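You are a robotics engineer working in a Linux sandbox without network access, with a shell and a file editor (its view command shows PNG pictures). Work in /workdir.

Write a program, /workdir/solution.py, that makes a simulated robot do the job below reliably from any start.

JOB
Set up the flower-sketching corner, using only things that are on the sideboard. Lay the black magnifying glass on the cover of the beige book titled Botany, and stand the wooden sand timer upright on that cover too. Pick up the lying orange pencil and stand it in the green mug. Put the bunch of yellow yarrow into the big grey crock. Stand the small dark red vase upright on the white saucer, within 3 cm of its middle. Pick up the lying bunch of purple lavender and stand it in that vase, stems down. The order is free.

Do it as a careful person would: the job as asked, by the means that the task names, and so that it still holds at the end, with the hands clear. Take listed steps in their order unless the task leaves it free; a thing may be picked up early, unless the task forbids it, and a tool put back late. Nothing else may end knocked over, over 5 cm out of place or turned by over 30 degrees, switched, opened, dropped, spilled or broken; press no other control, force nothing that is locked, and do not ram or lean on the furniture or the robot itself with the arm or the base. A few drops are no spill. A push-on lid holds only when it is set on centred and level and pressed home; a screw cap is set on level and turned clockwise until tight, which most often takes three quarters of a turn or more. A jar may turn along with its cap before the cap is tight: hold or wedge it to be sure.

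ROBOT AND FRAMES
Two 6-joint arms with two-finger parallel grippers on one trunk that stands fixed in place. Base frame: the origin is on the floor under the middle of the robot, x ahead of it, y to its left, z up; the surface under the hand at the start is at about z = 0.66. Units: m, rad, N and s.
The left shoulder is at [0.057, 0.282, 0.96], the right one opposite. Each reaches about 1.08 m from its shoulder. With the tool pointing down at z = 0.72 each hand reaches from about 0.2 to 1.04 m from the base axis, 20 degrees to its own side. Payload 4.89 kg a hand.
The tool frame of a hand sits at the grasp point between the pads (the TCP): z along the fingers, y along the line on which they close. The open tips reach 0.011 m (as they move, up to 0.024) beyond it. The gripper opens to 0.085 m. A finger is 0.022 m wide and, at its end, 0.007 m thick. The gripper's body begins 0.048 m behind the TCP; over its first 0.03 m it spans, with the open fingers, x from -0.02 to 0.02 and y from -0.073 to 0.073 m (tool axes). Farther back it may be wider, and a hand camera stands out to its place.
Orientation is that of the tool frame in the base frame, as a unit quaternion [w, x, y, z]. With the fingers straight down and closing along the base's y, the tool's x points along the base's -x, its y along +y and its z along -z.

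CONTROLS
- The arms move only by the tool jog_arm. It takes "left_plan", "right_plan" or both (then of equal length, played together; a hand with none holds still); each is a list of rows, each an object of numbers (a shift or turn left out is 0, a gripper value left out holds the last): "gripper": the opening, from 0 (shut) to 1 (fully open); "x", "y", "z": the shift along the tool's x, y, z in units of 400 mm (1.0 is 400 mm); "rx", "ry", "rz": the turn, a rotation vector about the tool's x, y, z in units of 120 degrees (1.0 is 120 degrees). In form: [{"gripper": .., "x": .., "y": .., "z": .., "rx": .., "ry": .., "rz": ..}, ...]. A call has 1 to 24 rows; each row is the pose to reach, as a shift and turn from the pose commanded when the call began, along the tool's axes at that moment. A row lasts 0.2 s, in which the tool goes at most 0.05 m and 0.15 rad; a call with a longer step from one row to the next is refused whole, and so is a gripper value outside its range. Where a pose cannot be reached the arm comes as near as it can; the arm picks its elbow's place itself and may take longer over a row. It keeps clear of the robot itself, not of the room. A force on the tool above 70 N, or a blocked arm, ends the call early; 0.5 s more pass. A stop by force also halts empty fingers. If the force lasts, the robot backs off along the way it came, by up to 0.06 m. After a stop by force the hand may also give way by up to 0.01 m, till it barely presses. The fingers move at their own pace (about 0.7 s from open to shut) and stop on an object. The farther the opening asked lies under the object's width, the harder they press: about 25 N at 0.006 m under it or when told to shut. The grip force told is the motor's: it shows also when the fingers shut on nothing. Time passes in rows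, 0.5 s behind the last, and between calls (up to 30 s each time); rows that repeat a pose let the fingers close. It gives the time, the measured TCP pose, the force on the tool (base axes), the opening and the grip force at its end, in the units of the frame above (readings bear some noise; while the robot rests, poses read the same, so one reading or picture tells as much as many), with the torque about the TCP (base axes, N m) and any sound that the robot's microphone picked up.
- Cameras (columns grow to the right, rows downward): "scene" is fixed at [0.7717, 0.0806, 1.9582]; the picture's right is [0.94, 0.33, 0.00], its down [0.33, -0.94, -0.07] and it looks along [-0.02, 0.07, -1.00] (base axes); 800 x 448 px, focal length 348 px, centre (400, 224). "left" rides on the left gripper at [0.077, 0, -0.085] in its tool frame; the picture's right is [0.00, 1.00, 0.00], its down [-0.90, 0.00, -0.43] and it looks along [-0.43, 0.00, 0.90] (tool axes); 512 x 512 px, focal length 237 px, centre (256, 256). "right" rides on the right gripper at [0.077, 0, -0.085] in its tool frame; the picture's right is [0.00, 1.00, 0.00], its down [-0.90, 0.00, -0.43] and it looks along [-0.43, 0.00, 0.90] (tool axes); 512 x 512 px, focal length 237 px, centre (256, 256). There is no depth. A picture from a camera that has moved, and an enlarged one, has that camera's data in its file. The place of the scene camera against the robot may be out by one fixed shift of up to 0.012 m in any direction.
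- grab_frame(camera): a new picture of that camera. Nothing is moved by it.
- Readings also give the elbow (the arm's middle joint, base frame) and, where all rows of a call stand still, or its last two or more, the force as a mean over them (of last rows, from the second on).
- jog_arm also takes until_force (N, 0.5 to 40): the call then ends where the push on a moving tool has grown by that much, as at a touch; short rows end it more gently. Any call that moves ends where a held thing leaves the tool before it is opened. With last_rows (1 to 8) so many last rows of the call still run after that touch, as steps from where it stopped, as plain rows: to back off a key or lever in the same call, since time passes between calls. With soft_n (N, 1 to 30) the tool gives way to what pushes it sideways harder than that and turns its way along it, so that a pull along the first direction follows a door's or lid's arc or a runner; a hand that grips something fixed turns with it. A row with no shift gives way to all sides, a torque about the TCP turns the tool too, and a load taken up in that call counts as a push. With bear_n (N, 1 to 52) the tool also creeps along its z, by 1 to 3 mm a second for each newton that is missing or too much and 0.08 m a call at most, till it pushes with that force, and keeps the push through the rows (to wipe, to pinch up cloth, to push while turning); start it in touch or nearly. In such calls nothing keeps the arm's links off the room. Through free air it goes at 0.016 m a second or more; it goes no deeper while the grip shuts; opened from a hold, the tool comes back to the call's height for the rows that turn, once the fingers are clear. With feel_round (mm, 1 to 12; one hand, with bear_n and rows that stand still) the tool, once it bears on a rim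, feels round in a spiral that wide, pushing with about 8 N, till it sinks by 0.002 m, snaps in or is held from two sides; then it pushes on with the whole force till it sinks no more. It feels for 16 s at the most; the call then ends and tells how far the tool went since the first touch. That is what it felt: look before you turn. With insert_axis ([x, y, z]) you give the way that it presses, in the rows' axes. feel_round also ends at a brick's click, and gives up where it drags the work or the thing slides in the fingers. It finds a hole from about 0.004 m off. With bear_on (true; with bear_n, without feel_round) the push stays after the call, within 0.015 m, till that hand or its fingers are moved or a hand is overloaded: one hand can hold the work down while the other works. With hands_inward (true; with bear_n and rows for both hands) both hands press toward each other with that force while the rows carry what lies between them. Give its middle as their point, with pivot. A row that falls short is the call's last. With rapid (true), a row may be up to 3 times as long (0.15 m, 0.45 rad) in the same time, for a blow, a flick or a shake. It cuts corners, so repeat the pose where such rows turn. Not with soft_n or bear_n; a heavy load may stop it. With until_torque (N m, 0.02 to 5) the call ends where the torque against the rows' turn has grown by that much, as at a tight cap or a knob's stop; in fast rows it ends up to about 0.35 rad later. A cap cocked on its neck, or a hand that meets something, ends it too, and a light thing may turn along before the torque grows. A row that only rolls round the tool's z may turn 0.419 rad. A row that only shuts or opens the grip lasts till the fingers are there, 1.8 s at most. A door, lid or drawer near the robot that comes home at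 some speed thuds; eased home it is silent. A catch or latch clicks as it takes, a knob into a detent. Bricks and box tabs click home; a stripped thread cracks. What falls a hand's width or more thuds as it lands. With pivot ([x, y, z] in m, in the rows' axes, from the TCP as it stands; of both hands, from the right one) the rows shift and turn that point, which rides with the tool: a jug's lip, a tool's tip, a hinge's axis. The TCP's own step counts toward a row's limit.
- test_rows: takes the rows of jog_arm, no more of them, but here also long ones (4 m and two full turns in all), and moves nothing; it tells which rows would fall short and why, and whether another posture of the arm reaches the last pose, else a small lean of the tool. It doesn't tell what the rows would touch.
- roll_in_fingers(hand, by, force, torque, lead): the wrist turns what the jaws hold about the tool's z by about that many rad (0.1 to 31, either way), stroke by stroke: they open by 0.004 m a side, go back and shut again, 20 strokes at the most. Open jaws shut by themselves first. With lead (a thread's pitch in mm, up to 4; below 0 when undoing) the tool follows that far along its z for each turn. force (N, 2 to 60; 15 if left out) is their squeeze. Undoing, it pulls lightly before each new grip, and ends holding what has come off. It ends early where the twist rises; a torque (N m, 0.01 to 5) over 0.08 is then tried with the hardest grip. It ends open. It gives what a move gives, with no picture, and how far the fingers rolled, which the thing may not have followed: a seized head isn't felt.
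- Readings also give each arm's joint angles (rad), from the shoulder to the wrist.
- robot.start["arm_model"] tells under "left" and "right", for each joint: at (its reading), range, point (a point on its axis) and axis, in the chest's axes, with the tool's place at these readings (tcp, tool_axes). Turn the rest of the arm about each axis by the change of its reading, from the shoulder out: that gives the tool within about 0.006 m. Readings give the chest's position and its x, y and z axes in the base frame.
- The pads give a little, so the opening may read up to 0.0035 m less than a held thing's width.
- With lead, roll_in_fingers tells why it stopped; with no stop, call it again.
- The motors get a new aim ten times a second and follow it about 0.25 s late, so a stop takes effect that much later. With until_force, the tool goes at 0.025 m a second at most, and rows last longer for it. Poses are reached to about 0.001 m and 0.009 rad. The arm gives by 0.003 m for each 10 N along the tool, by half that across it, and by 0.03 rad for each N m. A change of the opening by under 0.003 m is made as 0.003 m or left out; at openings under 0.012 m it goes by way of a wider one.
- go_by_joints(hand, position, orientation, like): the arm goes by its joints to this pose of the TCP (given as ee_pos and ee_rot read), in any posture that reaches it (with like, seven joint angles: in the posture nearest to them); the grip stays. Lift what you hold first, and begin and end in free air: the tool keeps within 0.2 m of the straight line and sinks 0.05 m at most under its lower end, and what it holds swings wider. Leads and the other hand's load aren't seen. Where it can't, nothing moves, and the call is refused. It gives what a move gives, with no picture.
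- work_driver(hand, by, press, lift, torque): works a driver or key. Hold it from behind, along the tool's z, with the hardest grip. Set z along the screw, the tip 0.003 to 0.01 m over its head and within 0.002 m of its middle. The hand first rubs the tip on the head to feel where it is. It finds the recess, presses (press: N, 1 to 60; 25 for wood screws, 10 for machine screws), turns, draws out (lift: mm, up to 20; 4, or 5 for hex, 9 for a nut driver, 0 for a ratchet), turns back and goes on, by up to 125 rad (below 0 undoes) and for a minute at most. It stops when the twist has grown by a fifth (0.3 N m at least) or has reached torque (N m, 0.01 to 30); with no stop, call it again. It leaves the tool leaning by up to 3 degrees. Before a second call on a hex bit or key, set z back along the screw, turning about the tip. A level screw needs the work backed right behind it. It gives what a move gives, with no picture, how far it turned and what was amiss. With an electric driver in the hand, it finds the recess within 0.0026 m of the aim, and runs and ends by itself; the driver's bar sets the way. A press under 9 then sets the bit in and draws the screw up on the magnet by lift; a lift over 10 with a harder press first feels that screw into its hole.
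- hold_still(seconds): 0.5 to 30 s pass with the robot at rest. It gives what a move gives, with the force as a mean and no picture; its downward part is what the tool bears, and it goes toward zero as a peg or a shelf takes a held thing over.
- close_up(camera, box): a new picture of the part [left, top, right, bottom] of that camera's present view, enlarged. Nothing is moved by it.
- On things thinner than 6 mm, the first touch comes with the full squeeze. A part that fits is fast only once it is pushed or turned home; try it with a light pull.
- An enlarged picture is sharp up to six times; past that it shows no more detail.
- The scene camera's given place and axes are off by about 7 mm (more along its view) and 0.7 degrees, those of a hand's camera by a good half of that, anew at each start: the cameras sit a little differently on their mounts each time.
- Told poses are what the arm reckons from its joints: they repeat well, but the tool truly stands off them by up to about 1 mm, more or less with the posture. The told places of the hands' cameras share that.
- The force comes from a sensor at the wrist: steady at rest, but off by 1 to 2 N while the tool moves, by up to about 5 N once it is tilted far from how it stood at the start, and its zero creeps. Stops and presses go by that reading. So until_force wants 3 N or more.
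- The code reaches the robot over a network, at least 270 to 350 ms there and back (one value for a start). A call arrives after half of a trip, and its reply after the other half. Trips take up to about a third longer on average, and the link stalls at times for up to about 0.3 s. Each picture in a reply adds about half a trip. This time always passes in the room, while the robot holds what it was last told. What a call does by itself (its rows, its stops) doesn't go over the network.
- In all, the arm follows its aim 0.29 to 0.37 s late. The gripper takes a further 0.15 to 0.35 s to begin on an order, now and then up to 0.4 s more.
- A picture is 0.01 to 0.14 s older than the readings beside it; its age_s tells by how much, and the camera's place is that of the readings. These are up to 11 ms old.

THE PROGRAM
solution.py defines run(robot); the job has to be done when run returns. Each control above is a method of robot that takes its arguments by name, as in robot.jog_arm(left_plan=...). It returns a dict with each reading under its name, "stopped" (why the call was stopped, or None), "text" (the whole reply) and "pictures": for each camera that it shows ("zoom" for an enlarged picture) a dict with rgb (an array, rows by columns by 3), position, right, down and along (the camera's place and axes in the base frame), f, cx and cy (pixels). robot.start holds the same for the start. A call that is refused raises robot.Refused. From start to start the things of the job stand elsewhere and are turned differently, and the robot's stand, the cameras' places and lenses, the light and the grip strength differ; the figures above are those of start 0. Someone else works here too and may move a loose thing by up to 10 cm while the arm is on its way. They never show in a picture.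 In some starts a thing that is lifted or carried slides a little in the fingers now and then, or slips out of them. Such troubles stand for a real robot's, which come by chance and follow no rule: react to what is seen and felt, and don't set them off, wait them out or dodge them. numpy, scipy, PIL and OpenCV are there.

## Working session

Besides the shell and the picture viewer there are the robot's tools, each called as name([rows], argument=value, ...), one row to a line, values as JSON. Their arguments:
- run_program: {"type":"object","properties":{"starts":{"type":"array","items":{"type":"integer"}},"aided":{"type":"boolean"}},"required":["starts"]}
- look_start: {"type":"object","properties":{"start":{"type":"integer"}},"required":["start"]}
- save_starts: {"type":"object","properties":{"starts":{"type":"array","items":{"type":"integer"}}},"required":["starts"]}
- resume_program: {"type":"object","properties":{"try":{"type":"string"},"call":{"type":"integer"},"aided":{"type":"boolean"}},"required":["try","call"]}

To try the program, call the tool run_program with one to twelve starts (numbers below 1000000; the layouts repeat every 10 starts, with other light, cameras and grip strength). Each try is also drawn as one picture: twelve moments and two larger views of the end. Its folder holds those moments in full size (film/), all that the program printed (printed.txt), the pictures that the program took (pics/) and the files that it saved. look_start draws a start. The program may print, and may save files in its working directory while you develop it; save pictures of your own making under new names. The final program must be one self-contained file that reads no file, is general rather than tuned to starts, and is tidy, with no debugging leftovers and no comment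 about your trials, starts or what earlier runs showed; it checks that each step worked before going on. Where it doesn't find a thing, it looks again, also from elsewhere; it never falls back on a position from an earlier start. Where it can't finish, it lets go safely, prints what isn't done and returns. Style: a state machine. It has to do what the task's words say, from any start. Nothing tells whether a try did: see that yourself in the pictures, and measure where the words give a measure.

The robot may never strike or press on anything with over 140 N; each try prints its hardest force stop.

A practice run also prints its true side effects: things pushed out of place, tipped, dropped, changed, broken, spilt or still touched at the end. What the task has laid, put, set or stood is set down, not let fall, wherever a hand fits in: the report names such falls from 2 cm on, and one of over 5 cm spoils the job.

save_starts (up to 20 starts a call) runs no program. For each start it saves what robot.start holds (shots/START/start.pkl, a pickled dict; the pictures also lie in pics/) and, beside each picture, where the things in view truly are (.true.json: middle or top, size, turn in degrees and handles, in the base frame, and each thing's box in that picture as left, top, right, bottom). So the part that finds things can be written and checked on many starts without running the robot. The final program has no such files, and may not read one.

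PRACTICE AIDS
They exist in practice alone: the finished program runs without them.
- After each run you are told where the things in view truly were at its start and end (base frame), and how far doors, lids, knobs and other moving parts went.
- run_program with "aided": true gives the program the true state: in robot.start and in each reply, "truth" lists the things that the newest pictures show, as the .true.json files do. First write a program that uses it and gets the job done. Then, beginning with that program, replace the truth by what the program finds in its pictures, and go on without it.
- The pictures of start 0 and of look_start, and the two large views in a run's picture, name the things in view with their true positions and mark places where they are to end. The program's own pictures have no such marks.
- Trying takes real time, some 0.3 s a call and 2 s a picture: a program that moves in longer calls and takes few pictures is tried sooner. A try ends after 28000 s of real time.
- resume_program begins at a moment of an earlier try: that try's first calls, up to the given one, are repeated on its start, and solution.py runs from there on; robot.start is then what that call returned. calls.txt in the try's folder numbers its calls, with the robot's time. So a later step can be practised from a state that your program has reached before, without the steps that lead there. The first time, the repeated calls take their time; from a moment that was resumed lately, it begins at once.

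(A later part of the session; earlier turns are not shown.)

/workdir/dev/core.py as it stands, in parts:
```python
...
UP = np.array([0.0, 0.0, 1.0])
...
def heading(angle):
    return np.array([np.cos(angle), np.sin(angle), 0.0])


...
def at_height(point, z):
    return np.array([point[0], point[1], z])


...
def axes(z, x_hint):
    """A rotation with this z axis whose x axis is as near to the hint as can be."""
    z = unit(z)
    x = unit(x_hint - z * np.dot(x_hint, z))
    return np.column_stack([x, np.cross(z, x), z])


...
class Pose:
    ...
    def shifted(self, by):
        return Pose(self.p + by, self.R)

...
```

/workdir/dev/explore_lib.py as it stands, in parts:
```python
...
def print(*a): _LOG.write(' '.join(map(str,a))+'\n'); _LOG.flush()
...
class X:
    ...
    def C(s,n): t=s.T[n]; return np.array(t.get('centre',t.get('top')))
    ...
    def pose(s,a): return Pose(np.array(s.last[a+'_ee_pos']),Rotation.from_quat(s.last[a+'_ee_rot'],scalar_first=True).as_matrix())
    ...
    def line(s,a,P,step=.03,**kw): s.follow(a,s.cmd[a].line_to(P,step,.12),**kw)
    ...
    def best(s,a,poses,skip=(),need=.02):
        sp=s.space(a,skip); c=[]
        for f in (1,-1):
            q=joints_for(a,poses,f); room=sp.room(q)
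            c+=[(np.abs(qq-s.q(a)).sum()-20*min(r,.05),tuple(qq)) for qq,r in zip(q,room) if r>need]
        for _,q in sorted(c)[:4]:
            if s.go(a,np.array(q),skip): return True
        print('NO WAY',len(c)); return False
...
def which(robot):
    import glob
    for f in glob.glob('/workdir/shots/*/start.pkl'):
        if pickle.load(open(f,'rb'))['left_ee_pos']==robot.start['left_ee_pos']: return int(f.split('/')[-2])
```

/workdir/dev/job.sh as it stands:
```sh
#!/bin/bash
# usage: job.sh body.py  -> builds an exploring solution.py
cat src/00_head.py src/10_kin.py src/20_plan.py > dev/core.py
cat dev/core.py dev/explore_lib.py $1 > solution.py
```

run_program(starts=[2], aided=true)

```text
start 2: the program ran to its end; ended at 135 s after 75 calls; force stops 0; side effects: none; picture: runs/006_start2/film.png
truly, at the start (base frame, m): magnifying glass middle [0.609, -0.114, 0.664], turned 29.0 degrees; botany book middle [0.809, -0.272, 0.696], turned -36.0 degrees; sand timer middle [0.742, 0.152, 0.7], turned -59.0 degrees; pencil middle [0.312, 0.127, 0.664], turned 45.0 degrees; mug top [0.604, 0.356, 0.667], turned 152.0 degrees; yarrow bunch middle [0.471, 0.176, 0.678], turned -49.0 degrees; stoneware crock middle [0.989, -0.078, 0.779], turned 47.0 degrees; glazed vase middle [0.7, 0.021, 0.715], turned 92.0 degrees; saucer middle [0.545, -0.01, 0.669], turned -45.0 degrees; lavender bunch middle [0.582, 0.224, 0.671], turned -45.0 degrees; red vase top [0.7, 0.021, 0.665], turned 92.0 degrees
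truly, at the end (base frame, m): magnifying glass middle [0.609, -0.114, 0.664], turned 29.0 degrees; botany book middle [0.809, -0.272, 0.696], turned -36.0 degrees; sand timer middle [0.742, 0.152, 0.7], turned -59.0 degrees; pencil middle [0.312, 0.127, 0.664], turned 45.0 degrees; mug top [0.604, 0.356, 0.667], turned 152.0 degrees; yarrow bunch middle [0.471, 0.176, 0.678], turned -49.0 degrees; stoneware crock middle [0.989, -0.078, 0.779], turned 47.0 degrees; glazed vase middle [0.7, 0.021, 0.715], turned 92.0 degrees; saucer middle [0.545, -0.01, 0.669], turned -45.0 degrees; lavender bunch middle [0.582, 0.224, 0.671], turned -45.0 degrees; mug middle [0.588, 0.365, 0.707], turned 152.0 degrees
```

```bash
cd /workdir; for d in runs/006*; do grep -E '##|ODD|NO WAY' $d/log.txt | cut -c4-160 | tr '\n' '|' | sed 's/|   wait/ w/g' | tr '|' '\n'; done
```

```text
 [30. 30.] 1 -> 30.0 0.1 dt 1.8  w 30.0 0.0
air [29. 29.] 1 -> 30.0 0.2 dt 1.3 
air [28. 28.] 1 -> 26.7 0.0 dt 1.8 
air [27. 27.] 1 -> 26.7 0.0 dt 1.3 
air [26. 26.] 1 -> 26.7 0.1 dt 1.2 
air [25. 25.] 1 -> 24.0 0.2 dt 1.8 
air [22. 22.] 1 -> 20.8 0.1 dt 2.0 
air [19. 19.] 1 -> 18.0 0.0 dt 1.8 
air [16. 16.] 1 -> 14.7 0.2 dt 1.9 
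air [13. 13.] 1 -> 12.0 0.0 dt 1.9 
air [10. 10.] 1 -> 10.0 0.0 dt 1.9 
air [7. 7.] 1 -> 6.5 0.1 dt 1.9 
air [4. 4.] 1 -> 4.7 0.0 dt 1.8 
 [27. 27.] 1 -> 26.7 0.0 dt 1.6 
air [19. 19.] 1 -> 18.7 0.0 dt 1.6  w 18.7 0.2
 [26. 26.] 1 -> 25.5 0.1 dt 1.6 
air [18. 18.] 1 -> 17.5 0.0 dt 1.4  w 17.5 0.0
 [25. 25.] 1 -> 24.8 0.0 dt 1.6 
air [17. 17.] 1 -> 16.8 0.0 dt 1.7  w 16.8 0.0
 [24. 24.] 1 -> 23.5 0.1 dt 1.6 
air [16. 16.] 1 -> 15.5 0.1 dt 1.6  w 15.5 0.1
 [23. 23.] 1 -> 22.7 0.1 dt 1.6 
air [15. 15.] 1 -> 14.7 0.1 dt 1.7  w 14.7 0.0
 [30. 30.] 1 -> 29.5 0.1 dt 1.6 
ramp [29. 20.] 10 -> 19.5 0.1 dt 3.7  w 19.5 0.1
 [50. 50.] 1 -> 49.5 0.0 dt 1.7 
timer [38. 38.] 1 -> 37.5 0.0 dt 1.6  w 37.5 0.0
timer [35. 35.] 1 -> 34.8 0.0 dt 1.9  w 34.8 0.1
timer [32. 32.] 1 -> 33.5 3.3 dt 1.8  w 33.5 3.7
timer [29. 29.] 1 -> 33.5 13.4 dt 1.6  w 33.5 13.2
timer [26. 26.] 1 -> 33.5 28.9 dt 1.5  w 33.5 28.6
 [40. 40.] 1 -> 40.0 0.0 dt 1.7 
timer [34. 34.] 1 -> 34.0 0.0 dt 1.4  w 34.0 0.2
 [40. 40.] 1 -> 40.0 0.0 dt 1.6 
timer [33. 33.] 1 -> 33.5 1.4 dt 1.6  w 33.5 1.2
 [40. 40.] 1 -> 40.5 0.1 dt 1.6 
timer [32. 32.] 1 -> 33.5 27.0 dt 2.5  w 33.5 7.4
 [40. 40.] 1 -> 40.5 0.1 dt 1.6 
timer [31. 31.] 1 -> 33.5 7.5 dt 1.5  w 33.5 7.1
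 [40. 40.] 1 -> 40.5 0.0 dt 1.6 
timer [30. 30.] 1 -> 33.5 8.7 dt 1.7  w 33.5 8.5
 [40. 40.] 1 -> 40.5 0.0 dt 1.6 
timer fine [37. 37.] 1 -> 37.5 0.2 dt 1.9 
timer fine [36. 36.] 1 -> 37.5 0.1 dt 1.2 
timer fine [35. 35.] 1 -> 34.5 0.0 dt 1.8 
timer fine [34. 34.] 1 -> 34.5 0.1 dt 1.3 
timer fine [33. 33.] 1 -> 34.5 0.1 dt 1.2 
timer fine [32. 32.] 1 -> 33.5 3.9 dt 1.9 
timer fine [31. 31.] 1 -> 33.5 8.1 dt 1.4 
timer fine [30. 30.] 1 -> 33.5 9.2 dt 1.9 
 [40. 40.] 1 -> 40.5 0.1 dt 1.6 
timer ramp [39. 32.] 8 -> 33.5 0.1 dt 2.8  w 33.5 0.1
 [50. 50.] 1 -> 50.5 0.1 dt 1.9 
```

```bash
cd /workdir; grep -B3 -A0 -E '## lavender bunch 0.01[68] 0.01(8|57) ' runs/005_start2/log.txt runs/005_start4/log.txt | cut -d' ' -f2- | cut -c1-200 | grep -v ODD; cat > dev/b1.py <<'E'
def run(robot):
    h=X(robot); b=h.board
    def G(ws):
        t=h.last['time_s']; h.last=robot.jog_arm(right_plan=[{'gripper':w/85} for w in ws]); return f"{h.last['right_opening']*1000:.1f}/{h.last['right_grasp_force']:.0f}/{h.last['time_s']-t:.1f}"+('!' if h.last['stopped'] else '')
    h.line('left',h.pose('left').shifted([-.2,.05,.1]))
    P=Pose(at_height(h.C('sand timer'),.745),axes(-UP,-b.inward))
    G([50]); h.best('right',[P.shifted(.06*UP)],need=.01); h.line('right',P)
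    for frm in (38,42,55):
        for w in (33.5,33,32.5,32,31.5,31,30):
            out=[]
            for k in range(6): G([frm]); out.append(G([w]))
            print('##',frm,w,*out)
    for w0 in (39.5,39,38.5,38,37.5,37):
      for step in (3,2):
        G([45]); G([w0]); out=[]; w=w0
        while w>30.5: w-=step; out.append(f'{w}:'+G([w]))
        print('## steps',w0,*out)
    G([50]); h.line('right',P.shifted(.08*UP))
E
dev/job.sh dev/b1.py
```

```text
lavender bunch 0.019 0.0195 1.7 [0.584, 0.224, 0.671] -45.0 2
right p [0.6011 0.2057 0.6898] err None stop None t 46.9 F [0.3, 0.0, -0.4] open 0.0265 0.1 []
right p [0.6011 0.2057 0.69  ] err None stop None t 48.5 F [0.5, -0.1, 0.1] open 0.018 23.7 []
lavender bunch 0.018 0.018 23.7 [0.584, 0.224, 0.671] -44.0 2
--
lavender bunch 0.017 0.0176 0.1 [0.519, 0.227, 0.671] -51.0 2
right p [0.5341 0.2078 0.6889] err None stop None t 53.8 F [-0.3, 0.3, 0.4] open 0.0245 0.1 []
right p [0.5342 0.208  0.6894] err None stop None t 55.1 F [-0.4, 0.1, 2.8] open 0.0157 25.1 []
lavender bunch 0.016 0.0157 25.1 [0.519, 0.227, 0.671] -50.0 2
```

run_program(starts=[2], aided=true)

```text
start 2: the program ran to its end; ended at 558 s after 326 calls; force stops 0; side effects: none; picture: runs/007_start2/film.png
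truly, at the start (base frame, m): magnifying glass middle [0.609, -0.114, 0.664], turned 29.0 degrees; botany book middle [0.809, -0.272, 0.696], turned -36.0 degrees; sand timer middle [0.742, 0.152, 0.7], turned -59.0 degrees; pencil middle [0.312, 0.127, 0.664], turned 45.0 degrees; mug top [0.604, 0.356, 0.667], turned 152.0 degrees; yarrow bunch middle [0.471, 0.176, 0.678], turned -49.0 degrees; stoneware crock middle [0.989, -0.078, 0.779], turned 47.0 degrees; glazed vase middle [0.7, 0.021, 0.715], turned 92.0 degrees; saucer middle [0.545, -0.01, 0.669], turned -45.0 degrees; lavender bunch middle [0.582, 0.224, 0.671], turned -45.0 degrees; red vase top [0.7, 0.021, 0.665], turned 92.0 degrees
truly, at the end (base frame, m): magnifying glass middle [0.609, -0.114, 0.664], turned 29.0 degrees; botany book middle [0.809, -0.272, 0.696], turned -36.0 degrees; sand timer middle [0.742, 0.152, 0.7], turned -57.0 degrees; pencil middle [0.312, 0.127, 0.664], turned 45.0 degrees; mug top [0.604, 0.356, 0.667], turned 152.0 degrees; yarrow bunch middle [0.471, 0.176, 0.678], turned -49.0 degrees; stoneware crock middle [0.989, -0.078, 0.779], turned 47.0 degrees; glazed vase middle [0.7, 0.021, 0.715], turned 92.0 degrees; saucer middle [0.545, -0.01, 0.669], turned -45.0 degrees; lavender bunch middle [0.582, 0.224, 0.671], turned -45.0 degrees; mug middle [0.588, 0.365, 0.707], turned 152.0 degrees
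```

```bash
cd /workdir; for d in runs/007*; do grep -E '##|ODD|NO WAY' $d/log.txt | cut -c4-160 ; done
```

```text
38 33.5 33.5/1/1.6 33.5/0/1.6 33.5/0/1.4 33.5/0/1.4 33.5/0/1.7 33.5/0/1.6
38 33 33.5/0/1.6 33.5/2/1.6 33.5/1/1.4 33.5/0/1.6 33.5/0/1.5 33.5/0/1.4
38 32.5 33.5/2/1.7 33.5/2/1.6 33.5/1/1.6 33.5/3/1.6 33.5/1/1.6 33.5/2/1.6
38 32 33.5/2/1.4 33.5/3/1.7 33.5/3/1.6 33.5/3/1.6 33.5/3/1.7 33.5/3/1.4
38 31.5 33.5/4/2.4 33.5/3/2.3 33.5/4/2.3 33.5/4/2.4 33.5/3/2.4 33.5/3/2.2
38 31 33.5/5/1.6 33.5/6/1.7 33.5/6/1.7 33.5/6/1.4 33.5/6/1.7 33.5/6/1.6
38 30 33.5/8/1.7 33.5/10/1.7 33.5/11/1.6 33.5/9/1.7 33.5/10/1.6 33.5/9/1.6
42 33.5 33.5/0/1.6 33.5/0/1.6 33.5/0/1.7 33.5/0/1.7 33.5/0/1.7 33.5/0/1.6
42 33 33.5/0/1.6 33.5/0/1.9 33.5/0/1.8 33.5/0/1.7 33.5/0/1.7 33.5/0/1.4
42 32.5 33.5/2/1.6 33.5/2/1.4 33.5/0/1.7 33.5/2/1.6 33.5/1/1.6 33.5/2/1.6
42 32 33.5/3/1.6 33.5/3/1.6 33.5/3/1.6 33.5/3/1.6 33.5/3/1.7 33.5/3/1.6
42 31.5 33.5/3/2.4 33.5/4/2.5 33.5/3/2.2 33.5/3/2.4 33.5/4/2.4 33.5/4/2.4
42 31 33.5/5/1.6 33.5/6/1.6 33.5/6/1.9 33.5/7/1.6 33.5/6/1.8 33.3/6/1.6
42 30 33.3/9/1.6 33.3/11/1.6 33.3/8/1.7 33.3/11/1.6 33.3/8/1.6 33.3/11/1.6
55 33.5 33.5/0/1.7 33.5/0/1.6 33.5/0/1.6 33.5/0/1.6 33.5/0/1.9 33.5/0/1.8
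55 33 33.5/0/1.7 33.5/0/1.6 33.5/0/1.8 33.5/0/1.6 33.5/0/1.7 33.5/0/1.6
55 32.5 33.3/2/1.6 33.5/1/1.9 33.5/2/1.7 33.5/0/1.6 33.5/2/2.1 33.5/0/1.7
55 32 33.5/2/1.8 33.5/3/1.6 33.3/3/1.6 33.3/3/1.6 33.3/3/1.6 33.3/3/1.8
55 31.5 33.3/4/2.7 33.3/4/2.7 33.3/4/2.3 33.3/4/2.4 33.3/4/2.6 33.3/4/2.4
55 31 33.3/6/1.6 33.3/6/1.6 33.3/6/1.9 33.3/6/1.8 33.3/5/1.7 33.3/6/1.6
55 30 33.3/8/1.8 33.3/8/1.6 33.3/10/1.6 33.3/8/2.6 33.3/11/1.6 33.3/9/2.3
steps 39.5 36.5:36.5/0/1.8 33.5:33.5/0/1.9 30.5:33.3/8/1.9
steps 39.5 37.5:36.5/0/1.8 35.5:36.5/0/1.3 33.5:33.5/0/2.0 31.5:33.3/6/1.9 29.5:33.3/11/1.5
steps 39 36:36.5/0/1.8 33:33.3/0/1.9 30:33.3/11/1.8
steps 39 37:36.5/0/1.8 35:36.5/0/1.3 33:33.5/0/1.8 31:33.3/6/1.9 29:33.3/14/1.7
steps 38.5 35.5:35.2/0/1.9 32.5:33.3/2/1.9 29.5:33.3/12/1.4
steps 38.5 36.5:38.5/0/1.2 34.5:34.5/0/2.0 32.5:34.5/0/1.3 30.5:33.3/7/1.8
steps 38 35:35.5/0/1.9 32:33.3/4/1.9 29:33.3/13/1.4
steps 38 36:35.2/0/1.8 34:35.2/0/1.3 32:33.3/2/1.8 30:33.3/10/1.4
steps 37.5 34.5:34.5/0/1.8 31.5:33.3/4/1.9 28.5:33.3/16/1.6
steps 37.5 35.5:37.2/0/1.2 33.5:33.3/0/1.9 31.5:33.3/3/2.1 29.5:33.3/13/1.6
steps 37 34:34.5/0/2.0 31:33.3/4/1.8 28:33.3/17/1.4
steps 37 35:34.5/0/2.0 33:34.5/0/1.2 31:33.3/5/1.8 29:33.3/14/1.4
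```

```bash
cd /workdir; python3 -c "
import pickle,numpy as np,cv2
L=pickle.load(open('runs/003_start2/log.pkl','rb'))
ims=[p['rgb'] for t,p,z,T in L]+[z['rgb'] for t,p,z,T in L]
cv2.imwrite('dev/o.png',np.hstack([ims[0],ims[2],ims[3]])[...,::-1])
"; cat > dev/b1.py <<'E'
def run(robot):
    h=X(robot); b=h.board; k=which(robot)
    def G(w):
        t=h.last['time_s']; h.last=robot.jog_arm(right_plan=[{'gripper':w/85}]); return f"{w}:{h.last['right_opening']*1000:.1f}/{h.last['right_grasp_force']:.1f}/{h.last['time_s']-t:.1f}"+('!' if h.last['stopped'] else '')
    def S(n): t=h.T[n]; return t['centre'],t['yaw'],t['tilt']
    cfg={2:((.115,27),(.05,21)),12:((.13,30),(.14,73)),4:((.17,48),(.16,79)),14:((.05,18),(.02,21)),6:((.085,30),(.10,54))}[k]
    h.line('left',h.pose('left').shifted([-.2,.05,.1]))
    for (n,L),(s,w) in zip((('lavender bunch',.207),('yarrow bunch',.21)),cfg):
        a=heading(np.radians(h.T[n]['yaw']))
        P=Pose(at_height(h.C(n)+(s-L/2)*a,.6855),axes(-UP,-a))
        G(min(85,w+15)); h.best('right',[P.shifted(.06*UP)],need=.01)
        h.line('right',P,step=.01); out=[G(w)]
        while h.last['right_grasp_force']<1.5 and w>3: w-=3; out.append(G(w))
        print('##',n,s,*out,*S(n))
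        for dz in (.05,.06,0.002):
            h.line('right',P.shifted(dz*UP)); print('## lift',dz,h.last['right_opening'],h.last['right_grasp_force'],*S(n))
        G(min(85,w+20)); h.line('right',P.shifted(.08*UP))
E
dev/job.sh dev/b1.py
```

```text
(no output)
```

View /workdir/dev/o.png

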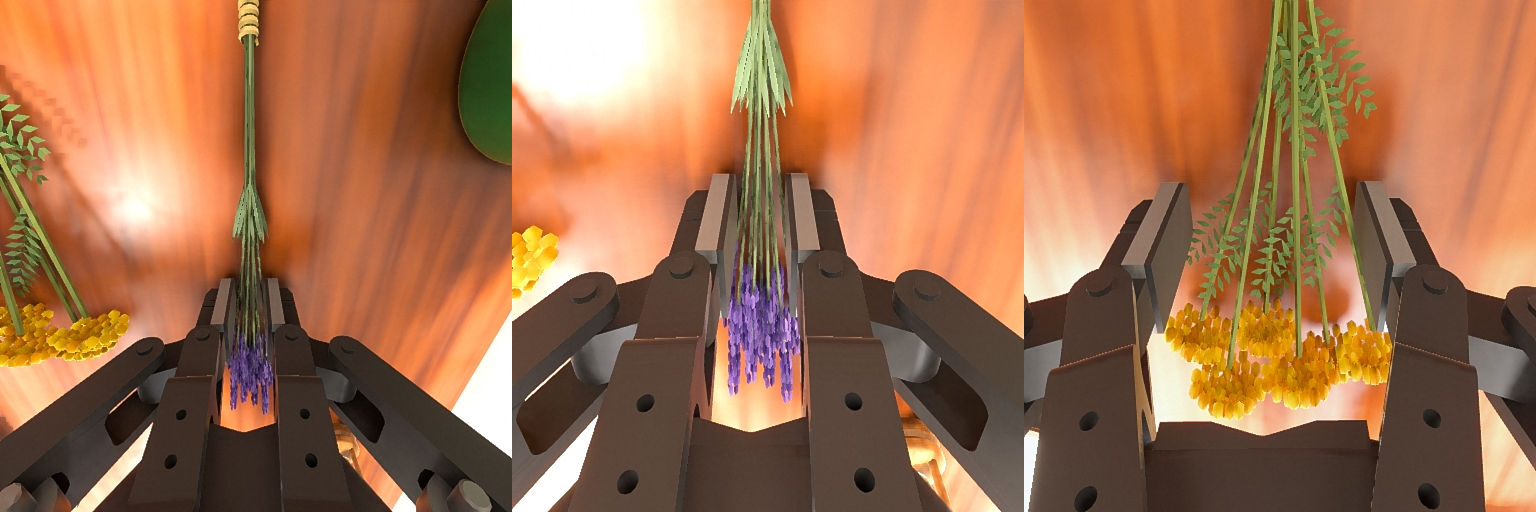

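run_program(starts=[2,12,4,14,6], aided=true)

```text
start 2: the program ran to its end; ended at 46 s after 25 calls; force stops 0; side effects: none; picture: runs/008_start2/film.png
truly, at the start (base frame, m): magnifying glass middle [0.609, -0.114, 0.664], turned 29.0 degrees; botany book middle [0.809, -0.272, 0.696], turned -36.0 degrees; sand timer middle [0.742, 0.152, 0.7], turned -59.0 degrees; pencil middle [0.312, 0.127, 0.664], turned 45.0 degrees; mug top [0.604, 0.356, 0.667], turned 152.0 degrees; yarrow bunch middle [0.471, 0.176, 0.678], turned -49.0 degrees; stoneware crock middle [0.989, -0.078, 0.779], turned 47.0 degrees; glazed vase middle [0.7, 0.021, 0.715], turned 92.0 degrees; saucer middle [0.545, -0.01, 0.669], turned -45.0 degrees; lavender bunch middle [0.582, 0.224, 0.671], turned -45.0 degrees; red vase top [0.7, 0.021, 0.665], turned 92.0 degrees
truly, at the end (base frame, m): magnifying glass middle [0.609, -0.114, 0.664], turned 29.0 degrees; botany book middle [0.809, -0.272, 0.696], turned -36.0 degrees; sand timer middle [0.742, 0.152, 0.7], turned -59.0 degrees; pencil middle [0.312, 0.127, 0.664], turned 45.0 degrees; mug top [0.604, 0.356, 0.667], turned 152.0 degrees; yarrow bunch middle [0.471, 0.171, 0.678], turned -52.0 degrees; stoneware crock middle [0.989, -0.078, 0.779], turned 47.0 degrees; glazed vase middle [0.7, 0.021, 0.715], turned 92.0 degrees; saucer middle [0.545, -0.01, 0.669], turned -45.0 degrees; lavender bunch middle [0.582, 0.224, 0.671], turned -45.0 degrees; red vase top [0.7, 0.021, 0.665], turned 92.0 degrees; mug middle [0.588, 0.365, 0.707], turned 152.0 degrees; mint bunch middle [0.3, 0.376, 0.67], turned 127.0 degrees
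truly, parts that move: middle sideboard door turns from 0 (shut) to 100 (open) degrees: 0 at the start, 0 to 0 on the way, 0 at the end

start 12: the program ran to its end; ended at 43 s after 23 calls; force stops 0; side effects: cut lavender broken; picture: runs/008_start12/film.png
truly, at the start (base frame, m): magnifying glass middle [0.609, -0.114, 0.664], turned 29.0 degrees; botany book middle [0.809, -0.272, 0.696], turned -36.0 degrees; sand timer middle [0.742, 0.152, 0.7], turned -59.0 degrees; pencil middle [0.312, 0.127, 0.664], turned 45.0 degrees; mug top [0.604, 0.357, 0.667], turned 152.0 degrees; yarrow bunch middle [0.47, 0.176, 0.678], turned -49.0 degrees; stoneware crock middle [0.989, -0.078, 0.779], turned 47.0 degrees; glazed vase middle [0.7, 0.021, 0.715], turned 92.0 degrees; saucer middle [0.545, -0.01, 0.669], turned -45.0 degrees; lavender bunch middle [0.582, 0.224, 0.671], turned -45.0 degrees
truly, at the end (base frame, m): magnifying glass middle [0.609, -0.114, 0.664], turned 29.0 degrees; botany book middle [0.809, -0.272, 0.696], turned -36.0 degrees; sand timer middle [0.742, 0.152, 0.7], turned -59.0 degrees; pencil middle [0.312, 0.127, 0.664], turned 45.0 degrees; mug top [0.604, 0.357, 0.667], turned 152.0 degrees; yarrow bunch middle [0.473, 0.175, 0.678], turned -51.0 degrees; stoneware crock middle [0.989, -0.078, 0.779], turned 47.0 degrees; glazed vase middle [0.7, 0.021, 0.715], turned 92.0 degrees; saucer middle [0.545, -0.01, 0.669], turned -45.0 degrees; lavender bunch middle [0.583, 0.224, 0.671], turned -45.0 degrees; mug middle [0.588, 0.365, 0.707], turned 152.0 degrees; mint bunch middle [0.3, 0.376, 0.67], turned 127.0 degrees
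truly, parts that move: middle sideboard door turns from 0 (shut) to 100 (open) degrees: 0 at the start, 0 to 0 on the way, 0 at the end

start 4: the program ran to its end; ended at 36 s after 22 calls; force stops 0; side effects: none; picture: runs/008_start4/film.png
truly, at the start (base frame, m): magnifying glass middle [0.525, -0.178, 0.664], turned 170.0 degrees; botany book middle [0.738, -0.272, 0.696], turned -36.0 degrees; sand timer middle [0.791, 0.07, 0.7], turned 2.0 degrees; pencil middle [0.241, 0.127, 0.664], turned 45.0 degrees; mug top [0.476, 0.414, 0.667], turned -138.0 degrees; yarrow bunch middle [0.4, 0.176, 0.678], turned -49.0 degrees; stoneware crock middle [0.867, -0.077, 0.779], turned -45.0 degrees; glazed vase middle [0.636, 0.108, 0.715], turned 106.0 degrees; saucer middle [0.541, 0.005, 0.669], turned -64.0 degrees; lavender bunch middle [0.518, 0.228, 0.671], turned -52.0 degrees
truly, at the end (base frame, m): magnifying glass middle [0.525, -0.178, 0.664], turned 170.0 degrees; botany book middle [0.738, -0.272, 0.696], turned -36.0 degrees; sand timer middle [0.791, 0.07, 0.7], turned 2.0 degrees; pencil middle [0.241, 0.127, 0.664], turned 45.0 degrees; mug top [0.476, 0.414, 0.667], turned -138.0 degrees; yarrow bunch middle [0.402, 0.176, 0.678], turned -51.0 degrees; stoneware crock middle [0.867, -0.077, 0.779], turned -45.0 degrees; glazed vase middle [0.636, 0.108, 0.715], turned 106.0 degrees; saucer middle [0.541, 0.005, 0.669], turned -64.0 degrees; lavender bunch middle [0.518, 0.228, 0.671], turned -51.0 degrees; mug middle [0.463, 0.402, 0.707], turned -138.0 degrees; mint bunch middle [0.229, 0.376, 0.67], turned 127.0 degrees

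start 14: the program ran to its end; ended at 48 s after 27 calls; force stops 0; side effects: none; picture: runs/008_start14/film.png
truly, at the start (base frame, m): magnifying glass middle [0.525, -0.178, 0.664], turned 170.0 degrees; botany book middle [0.738, -0.272, 0.696], turned -36.0 degrees; sand timer middle [0.791, 0.07, 0.7], turned 2.0 degrees; pencil middle [0.241, 0.127, 0.664], turned 45.0 degrees; mug top [0.476, 0.414, 0.667], turned -138.0 degrees; yarrow bunch middle [0.4, 0.176, 0.678], turned -49.0 degrees; stoneware crock middle [0.867, -0.077, 0.779], turned -45.0 degrees; glazed vase middle [0.636, 0.108, 0.715], turned 106.0 degrees; saucer middle [0.541, 0.005, 0.669], turned -64.0 degrees; lavender bunch middle [0.518, 0.228, 0.671], turned -52.0 degrees
truly, at the end (base frame, m): magnifying glass middle [0.525, -0.178, 0.664], turned 170.0 degrees; botany book middle [0.738, -0.272, 0.696], turned -36.0 degrees; sand timer middle [0.791, 0.07, 0.7], turned 2.0 degrees; pencil middle [0.241, 0.127, 0.664], turned 45.0 degrees; mug top [0.476, 0.414, 0.667], turned -138.0 degrees; yarrow bunch middle [0.4, 0.176, 0.678], turned -49.0 degrees; stoneware crock middle [0.867, -0.077, 0.779], turned -45.0 degrees; glazed vase middle [0.636, 0.108, 0.715], turned 106.0 degrees; saucer middle [0.541, 0.005, 0.669], turned -64.0 degrees; lavender bunch middle [0.517, 0.227, 0.671], turned -55.0 degrees; red vase top [0.636, 0.108, 0.665], turned 106.0 degrees; mint bunch middle [0.229, 0.376, 0.67], turned 127.0 degrees; mug middle [0.463, 0.402, 0.707], turned -138.0 degrees
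truly, parts that move: middle sideboard door turns from 0 (shut) to 100 (open) degrees: 0 at the start, 0 to 0 on the way, 0 at the end

start 6: the program ran to its end; ended at 49 s after 24 calls; force stops 0; side effects: none; picture: runs/008_start6/film.png
truly, at the start (base frame, m): magnifying glass middle [0.467, -0.169, 0.664], turned 126.0 degrees; botany book middle [0.738, -0.272, 0.696], turned -36.0 degrees; sand timer middle [0.68, 0.204, 0.7], turned 46.0 degrees; pencil middle [0.241, 0.127, 0.664], turned 45.0 degrees; mug top [0.36, 0.435, 0.667], turned 14.0 degrees; yarrow bunch middle [0.4, 0.176, 0.678], turned -49.0 degrees; stoneware crock middle [0.867, -0.077, 0.779], turned -45.0 degrees; glazed vase middle [0.733, 0.033, 0.715], turned -32.0 degrees; saucer middle [0.525, -0.052, 0.669], turned -142.0 degrees; lavender bunch middle [0.535, 0.198, 0.671], turned 139.0 degrees
truly, at the end (base frame, m): magnifying glass middle [0.467, -0.169, 0.664], turned 126.0 degrees; botany book middle [0.738, -0.272, 0.696], turned -36.0 degrees; sand timer middle [0.68, 0.204, 0.7], turned 46.0 degrees; pencil middle [0.241, 0.127, 0.664], turned 45.0 degrees; mug top [0.36, 0.435, 0.667], turned 14.0 degrees; yarrow bunch middle [0.394, 0.168, 0.678], turned -39.0 degrees; stoneware crock middle [0.867, -0.077, 0.779], turned -45.0 degrees; glazed vase middle [0.733, 0.033, 0.715], turned -32.0 degrees; saucer middle [0.525, -0.052, 0.669], turned -142.0 degrees; lavender bunch middle [0.537, 0.195, 0.671], turned 135.0 degrees; mug middle [0.377, 0.439, 0.707], turned 14.0 degrees; mint bunch middle [0.229, 0.376, 0.67], turned 127.0 degrees
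truly, parts that move: middle sideboard door turns from 0 (shut) to 100 (open) degrees: 0 at the start, 0 to 0 on the way, 0 at the end
```

```bash
cd /workdir; for d in runs/008*; do echo $d; grep -E '##|ODD|NO WAY' $d/log.txt | cut -c4-260 ; done
```

```text
runs/008_start12
lavender bunch 0.13 30:30.0/0.1/1.6 27:33.6/2.2/2.2! [0.582, 0.224, 0.671] -45.0 2
lift 0.05 0.0272 0.1 [0.583, 0.224, 0.671] -45.0 2
lift 0.06 0.0272 0.1 [0.583, 0.224, 0.671] -45.0 2
lift 0.002 0.0272 0.0 [0.583, 0.224, 0.671] -45.0 2
yarrow bunch 0.14 73:73.1/0.3/1.6 70:70.3/0.0/2.0 67:67.2/0.5/1.9 64:63.6/3.5/1.9 [0.47, 0.176, 0.678] -49.0 1
lift 0.05 0.0633 2.1 [0.472, 0.176, 0.729] -51.0 10
lift 0.06 0.0633 2.3 [0.472, 0.176, 0.74] -51.0 10
lift 0.002 0.0633 2.5 [0.472, 0.177, 0.682] -51.0 10
runs/008_start14
lavender bunch 0.05 18:18.0/0.0/1.5 15:15.1/0.1/1.9 12:11.9/0.1/1.8 9:8.6/0.9/1.8 6:6.5/14.7/1.6 [0.518, 0.228, 0.671] -52.0 2
lift 0.05 0.0065 14.1 [0.519, 0.229, 0.725] -53.0 23
lift 0.06 0.0065 14.5 [0.519, 0.229, 0.734] -53.0 23
lift 0.002 0.0065 14.2 [0.519, 0.229, 0.677] -53.0 23
yarrow bunch 0.02 21:20.9/0.0/1.6 18:18.0/0.1/1.8 15:14.8/0.0/1.8 12:11.9/0.1/1.9 9:9.4/27.9/1.8 [0.4, 0.176, 0.678] -49.0 1
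 ['stopped in row 1 (right hand): the held thing left the tool; the commanded pose is now the measured one']
lift 0.05 0.0097 0.1 [0.4, 0.176, 0.678] -49.0 1
lift 0.06 0.0097 0.0 [0.4, 0.176, 0.678] -49.0 1
lift 0.002 0.0097 0.1 [0.4, 0.176, 0.678] -49.0 1
runs/008_start2
lavender bunch 0.115 27:26.7/0.1/1.6 24:24.0/0.8/1.9 21:22.7/6.0/1.4 [0.582, 0.224, 0.671] -45.0 2
lift 0.05 0.0227 5.6 [0.582, 0.224, 0.721] -45.0 2
lift 0.06 0.0227 6.2 [0.583, 0.224, 0.731] -45.0 2
lift 0.002 0.0227 6.3 [0.582, 0.224, 0.673] -45.0 2
yarrow bunch 0.05 21:21.3/0.1/1.6 18:18.0/0.0/2.0 15:15.2/0.0/1.8 12:12.7/1.2/1.9 9:12.0/9.9/1.5 [0.471, 0.176, 0.678] -49.0 1
lift 0.05 0.012 9.5 [0.47, 0.176, 0.727] -49.0 1
lift 0.06 0.0125 12.2 [0.469, 0.172, 0.713] -52.0 23
 ['stopped in row 2 (right hand): the held thing left the tool; the commanded pose is now the measured one']
lift 0.002 0.008 0.3 [0.477, 0.177, 0.682] -51.0 32
runs/008_start4
lavender bunch 0.17 48:48.4/0.3/1.5 45:45.5/3.1/1.5 [0.518, 0.228, 0.671] -52.0 2
lift 0.05 0.0445 0.0 [0.518, 0.227, 0.671] -51.0 2
lift 0.06 0.0445 0.1 [0.518, 0.227, 0.671] -51.0 2
lift 0.002 0.0448 0.8 [0.518, 0.227, 0.673] -51.0 4
yarrow bunch 0.16 79:79.2/0.1/1.5 76:76.9/1.2/1.7 73:74.9/4.7/1.3 [0.4, 0.176, 0.678] -49.0 1
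lift 0.05 0.0743 3.3 [0.401, 0.175, 0.726] -51.0 1
lift 0.06 0.0743 4.0 [0.401, 0.175, 0.737] -51.0 1
lift 0.002 0.0743 3.0 [0.401, 0.176, 0.678] -51.0 1
runs/008_start6
lavender bunch 0.085 30:30.4/0.1/1.6 27:27.6/1.4/1.9 24:23.9/1.6/1.5 [0.535, 0.198, 0.671] 139.0 2
 ['stopped in row 2 (right hand): the held thing left the tool; the commanded pose is now the measured one']
lift 0.05 0.0236 0.1 [0.538, 0.195, 0.671] 135.0 2
lift 0.06 0.0236 0.0 [0.538, 0.195, 0.671] 135.0 2
lift 0.002 0.0239 1.6 [0.537, 0.194, 0.672] 135.0 5
yarrow bunch 0.1 54:54.3/0.1/1.5 51:51.7/0.1/1.9 48:49.6/2.6/1.8 [0.4, 0.176, 0.678] -49.0 1
 ['stopped in row 2 (right hand): the held thing left the tool; the commanded pose is now the measured one']
lift 0.05 0.0481 0.0 [0.394, 0.169, 0.678] -40.0 1
lift 0.06 0.0481 0.0 [0.394, 0.169, 0.678] -40.0 1
lift 0.002 0.0485 0.9 [0.394, 0.168, 0.678] -39.0 1
```

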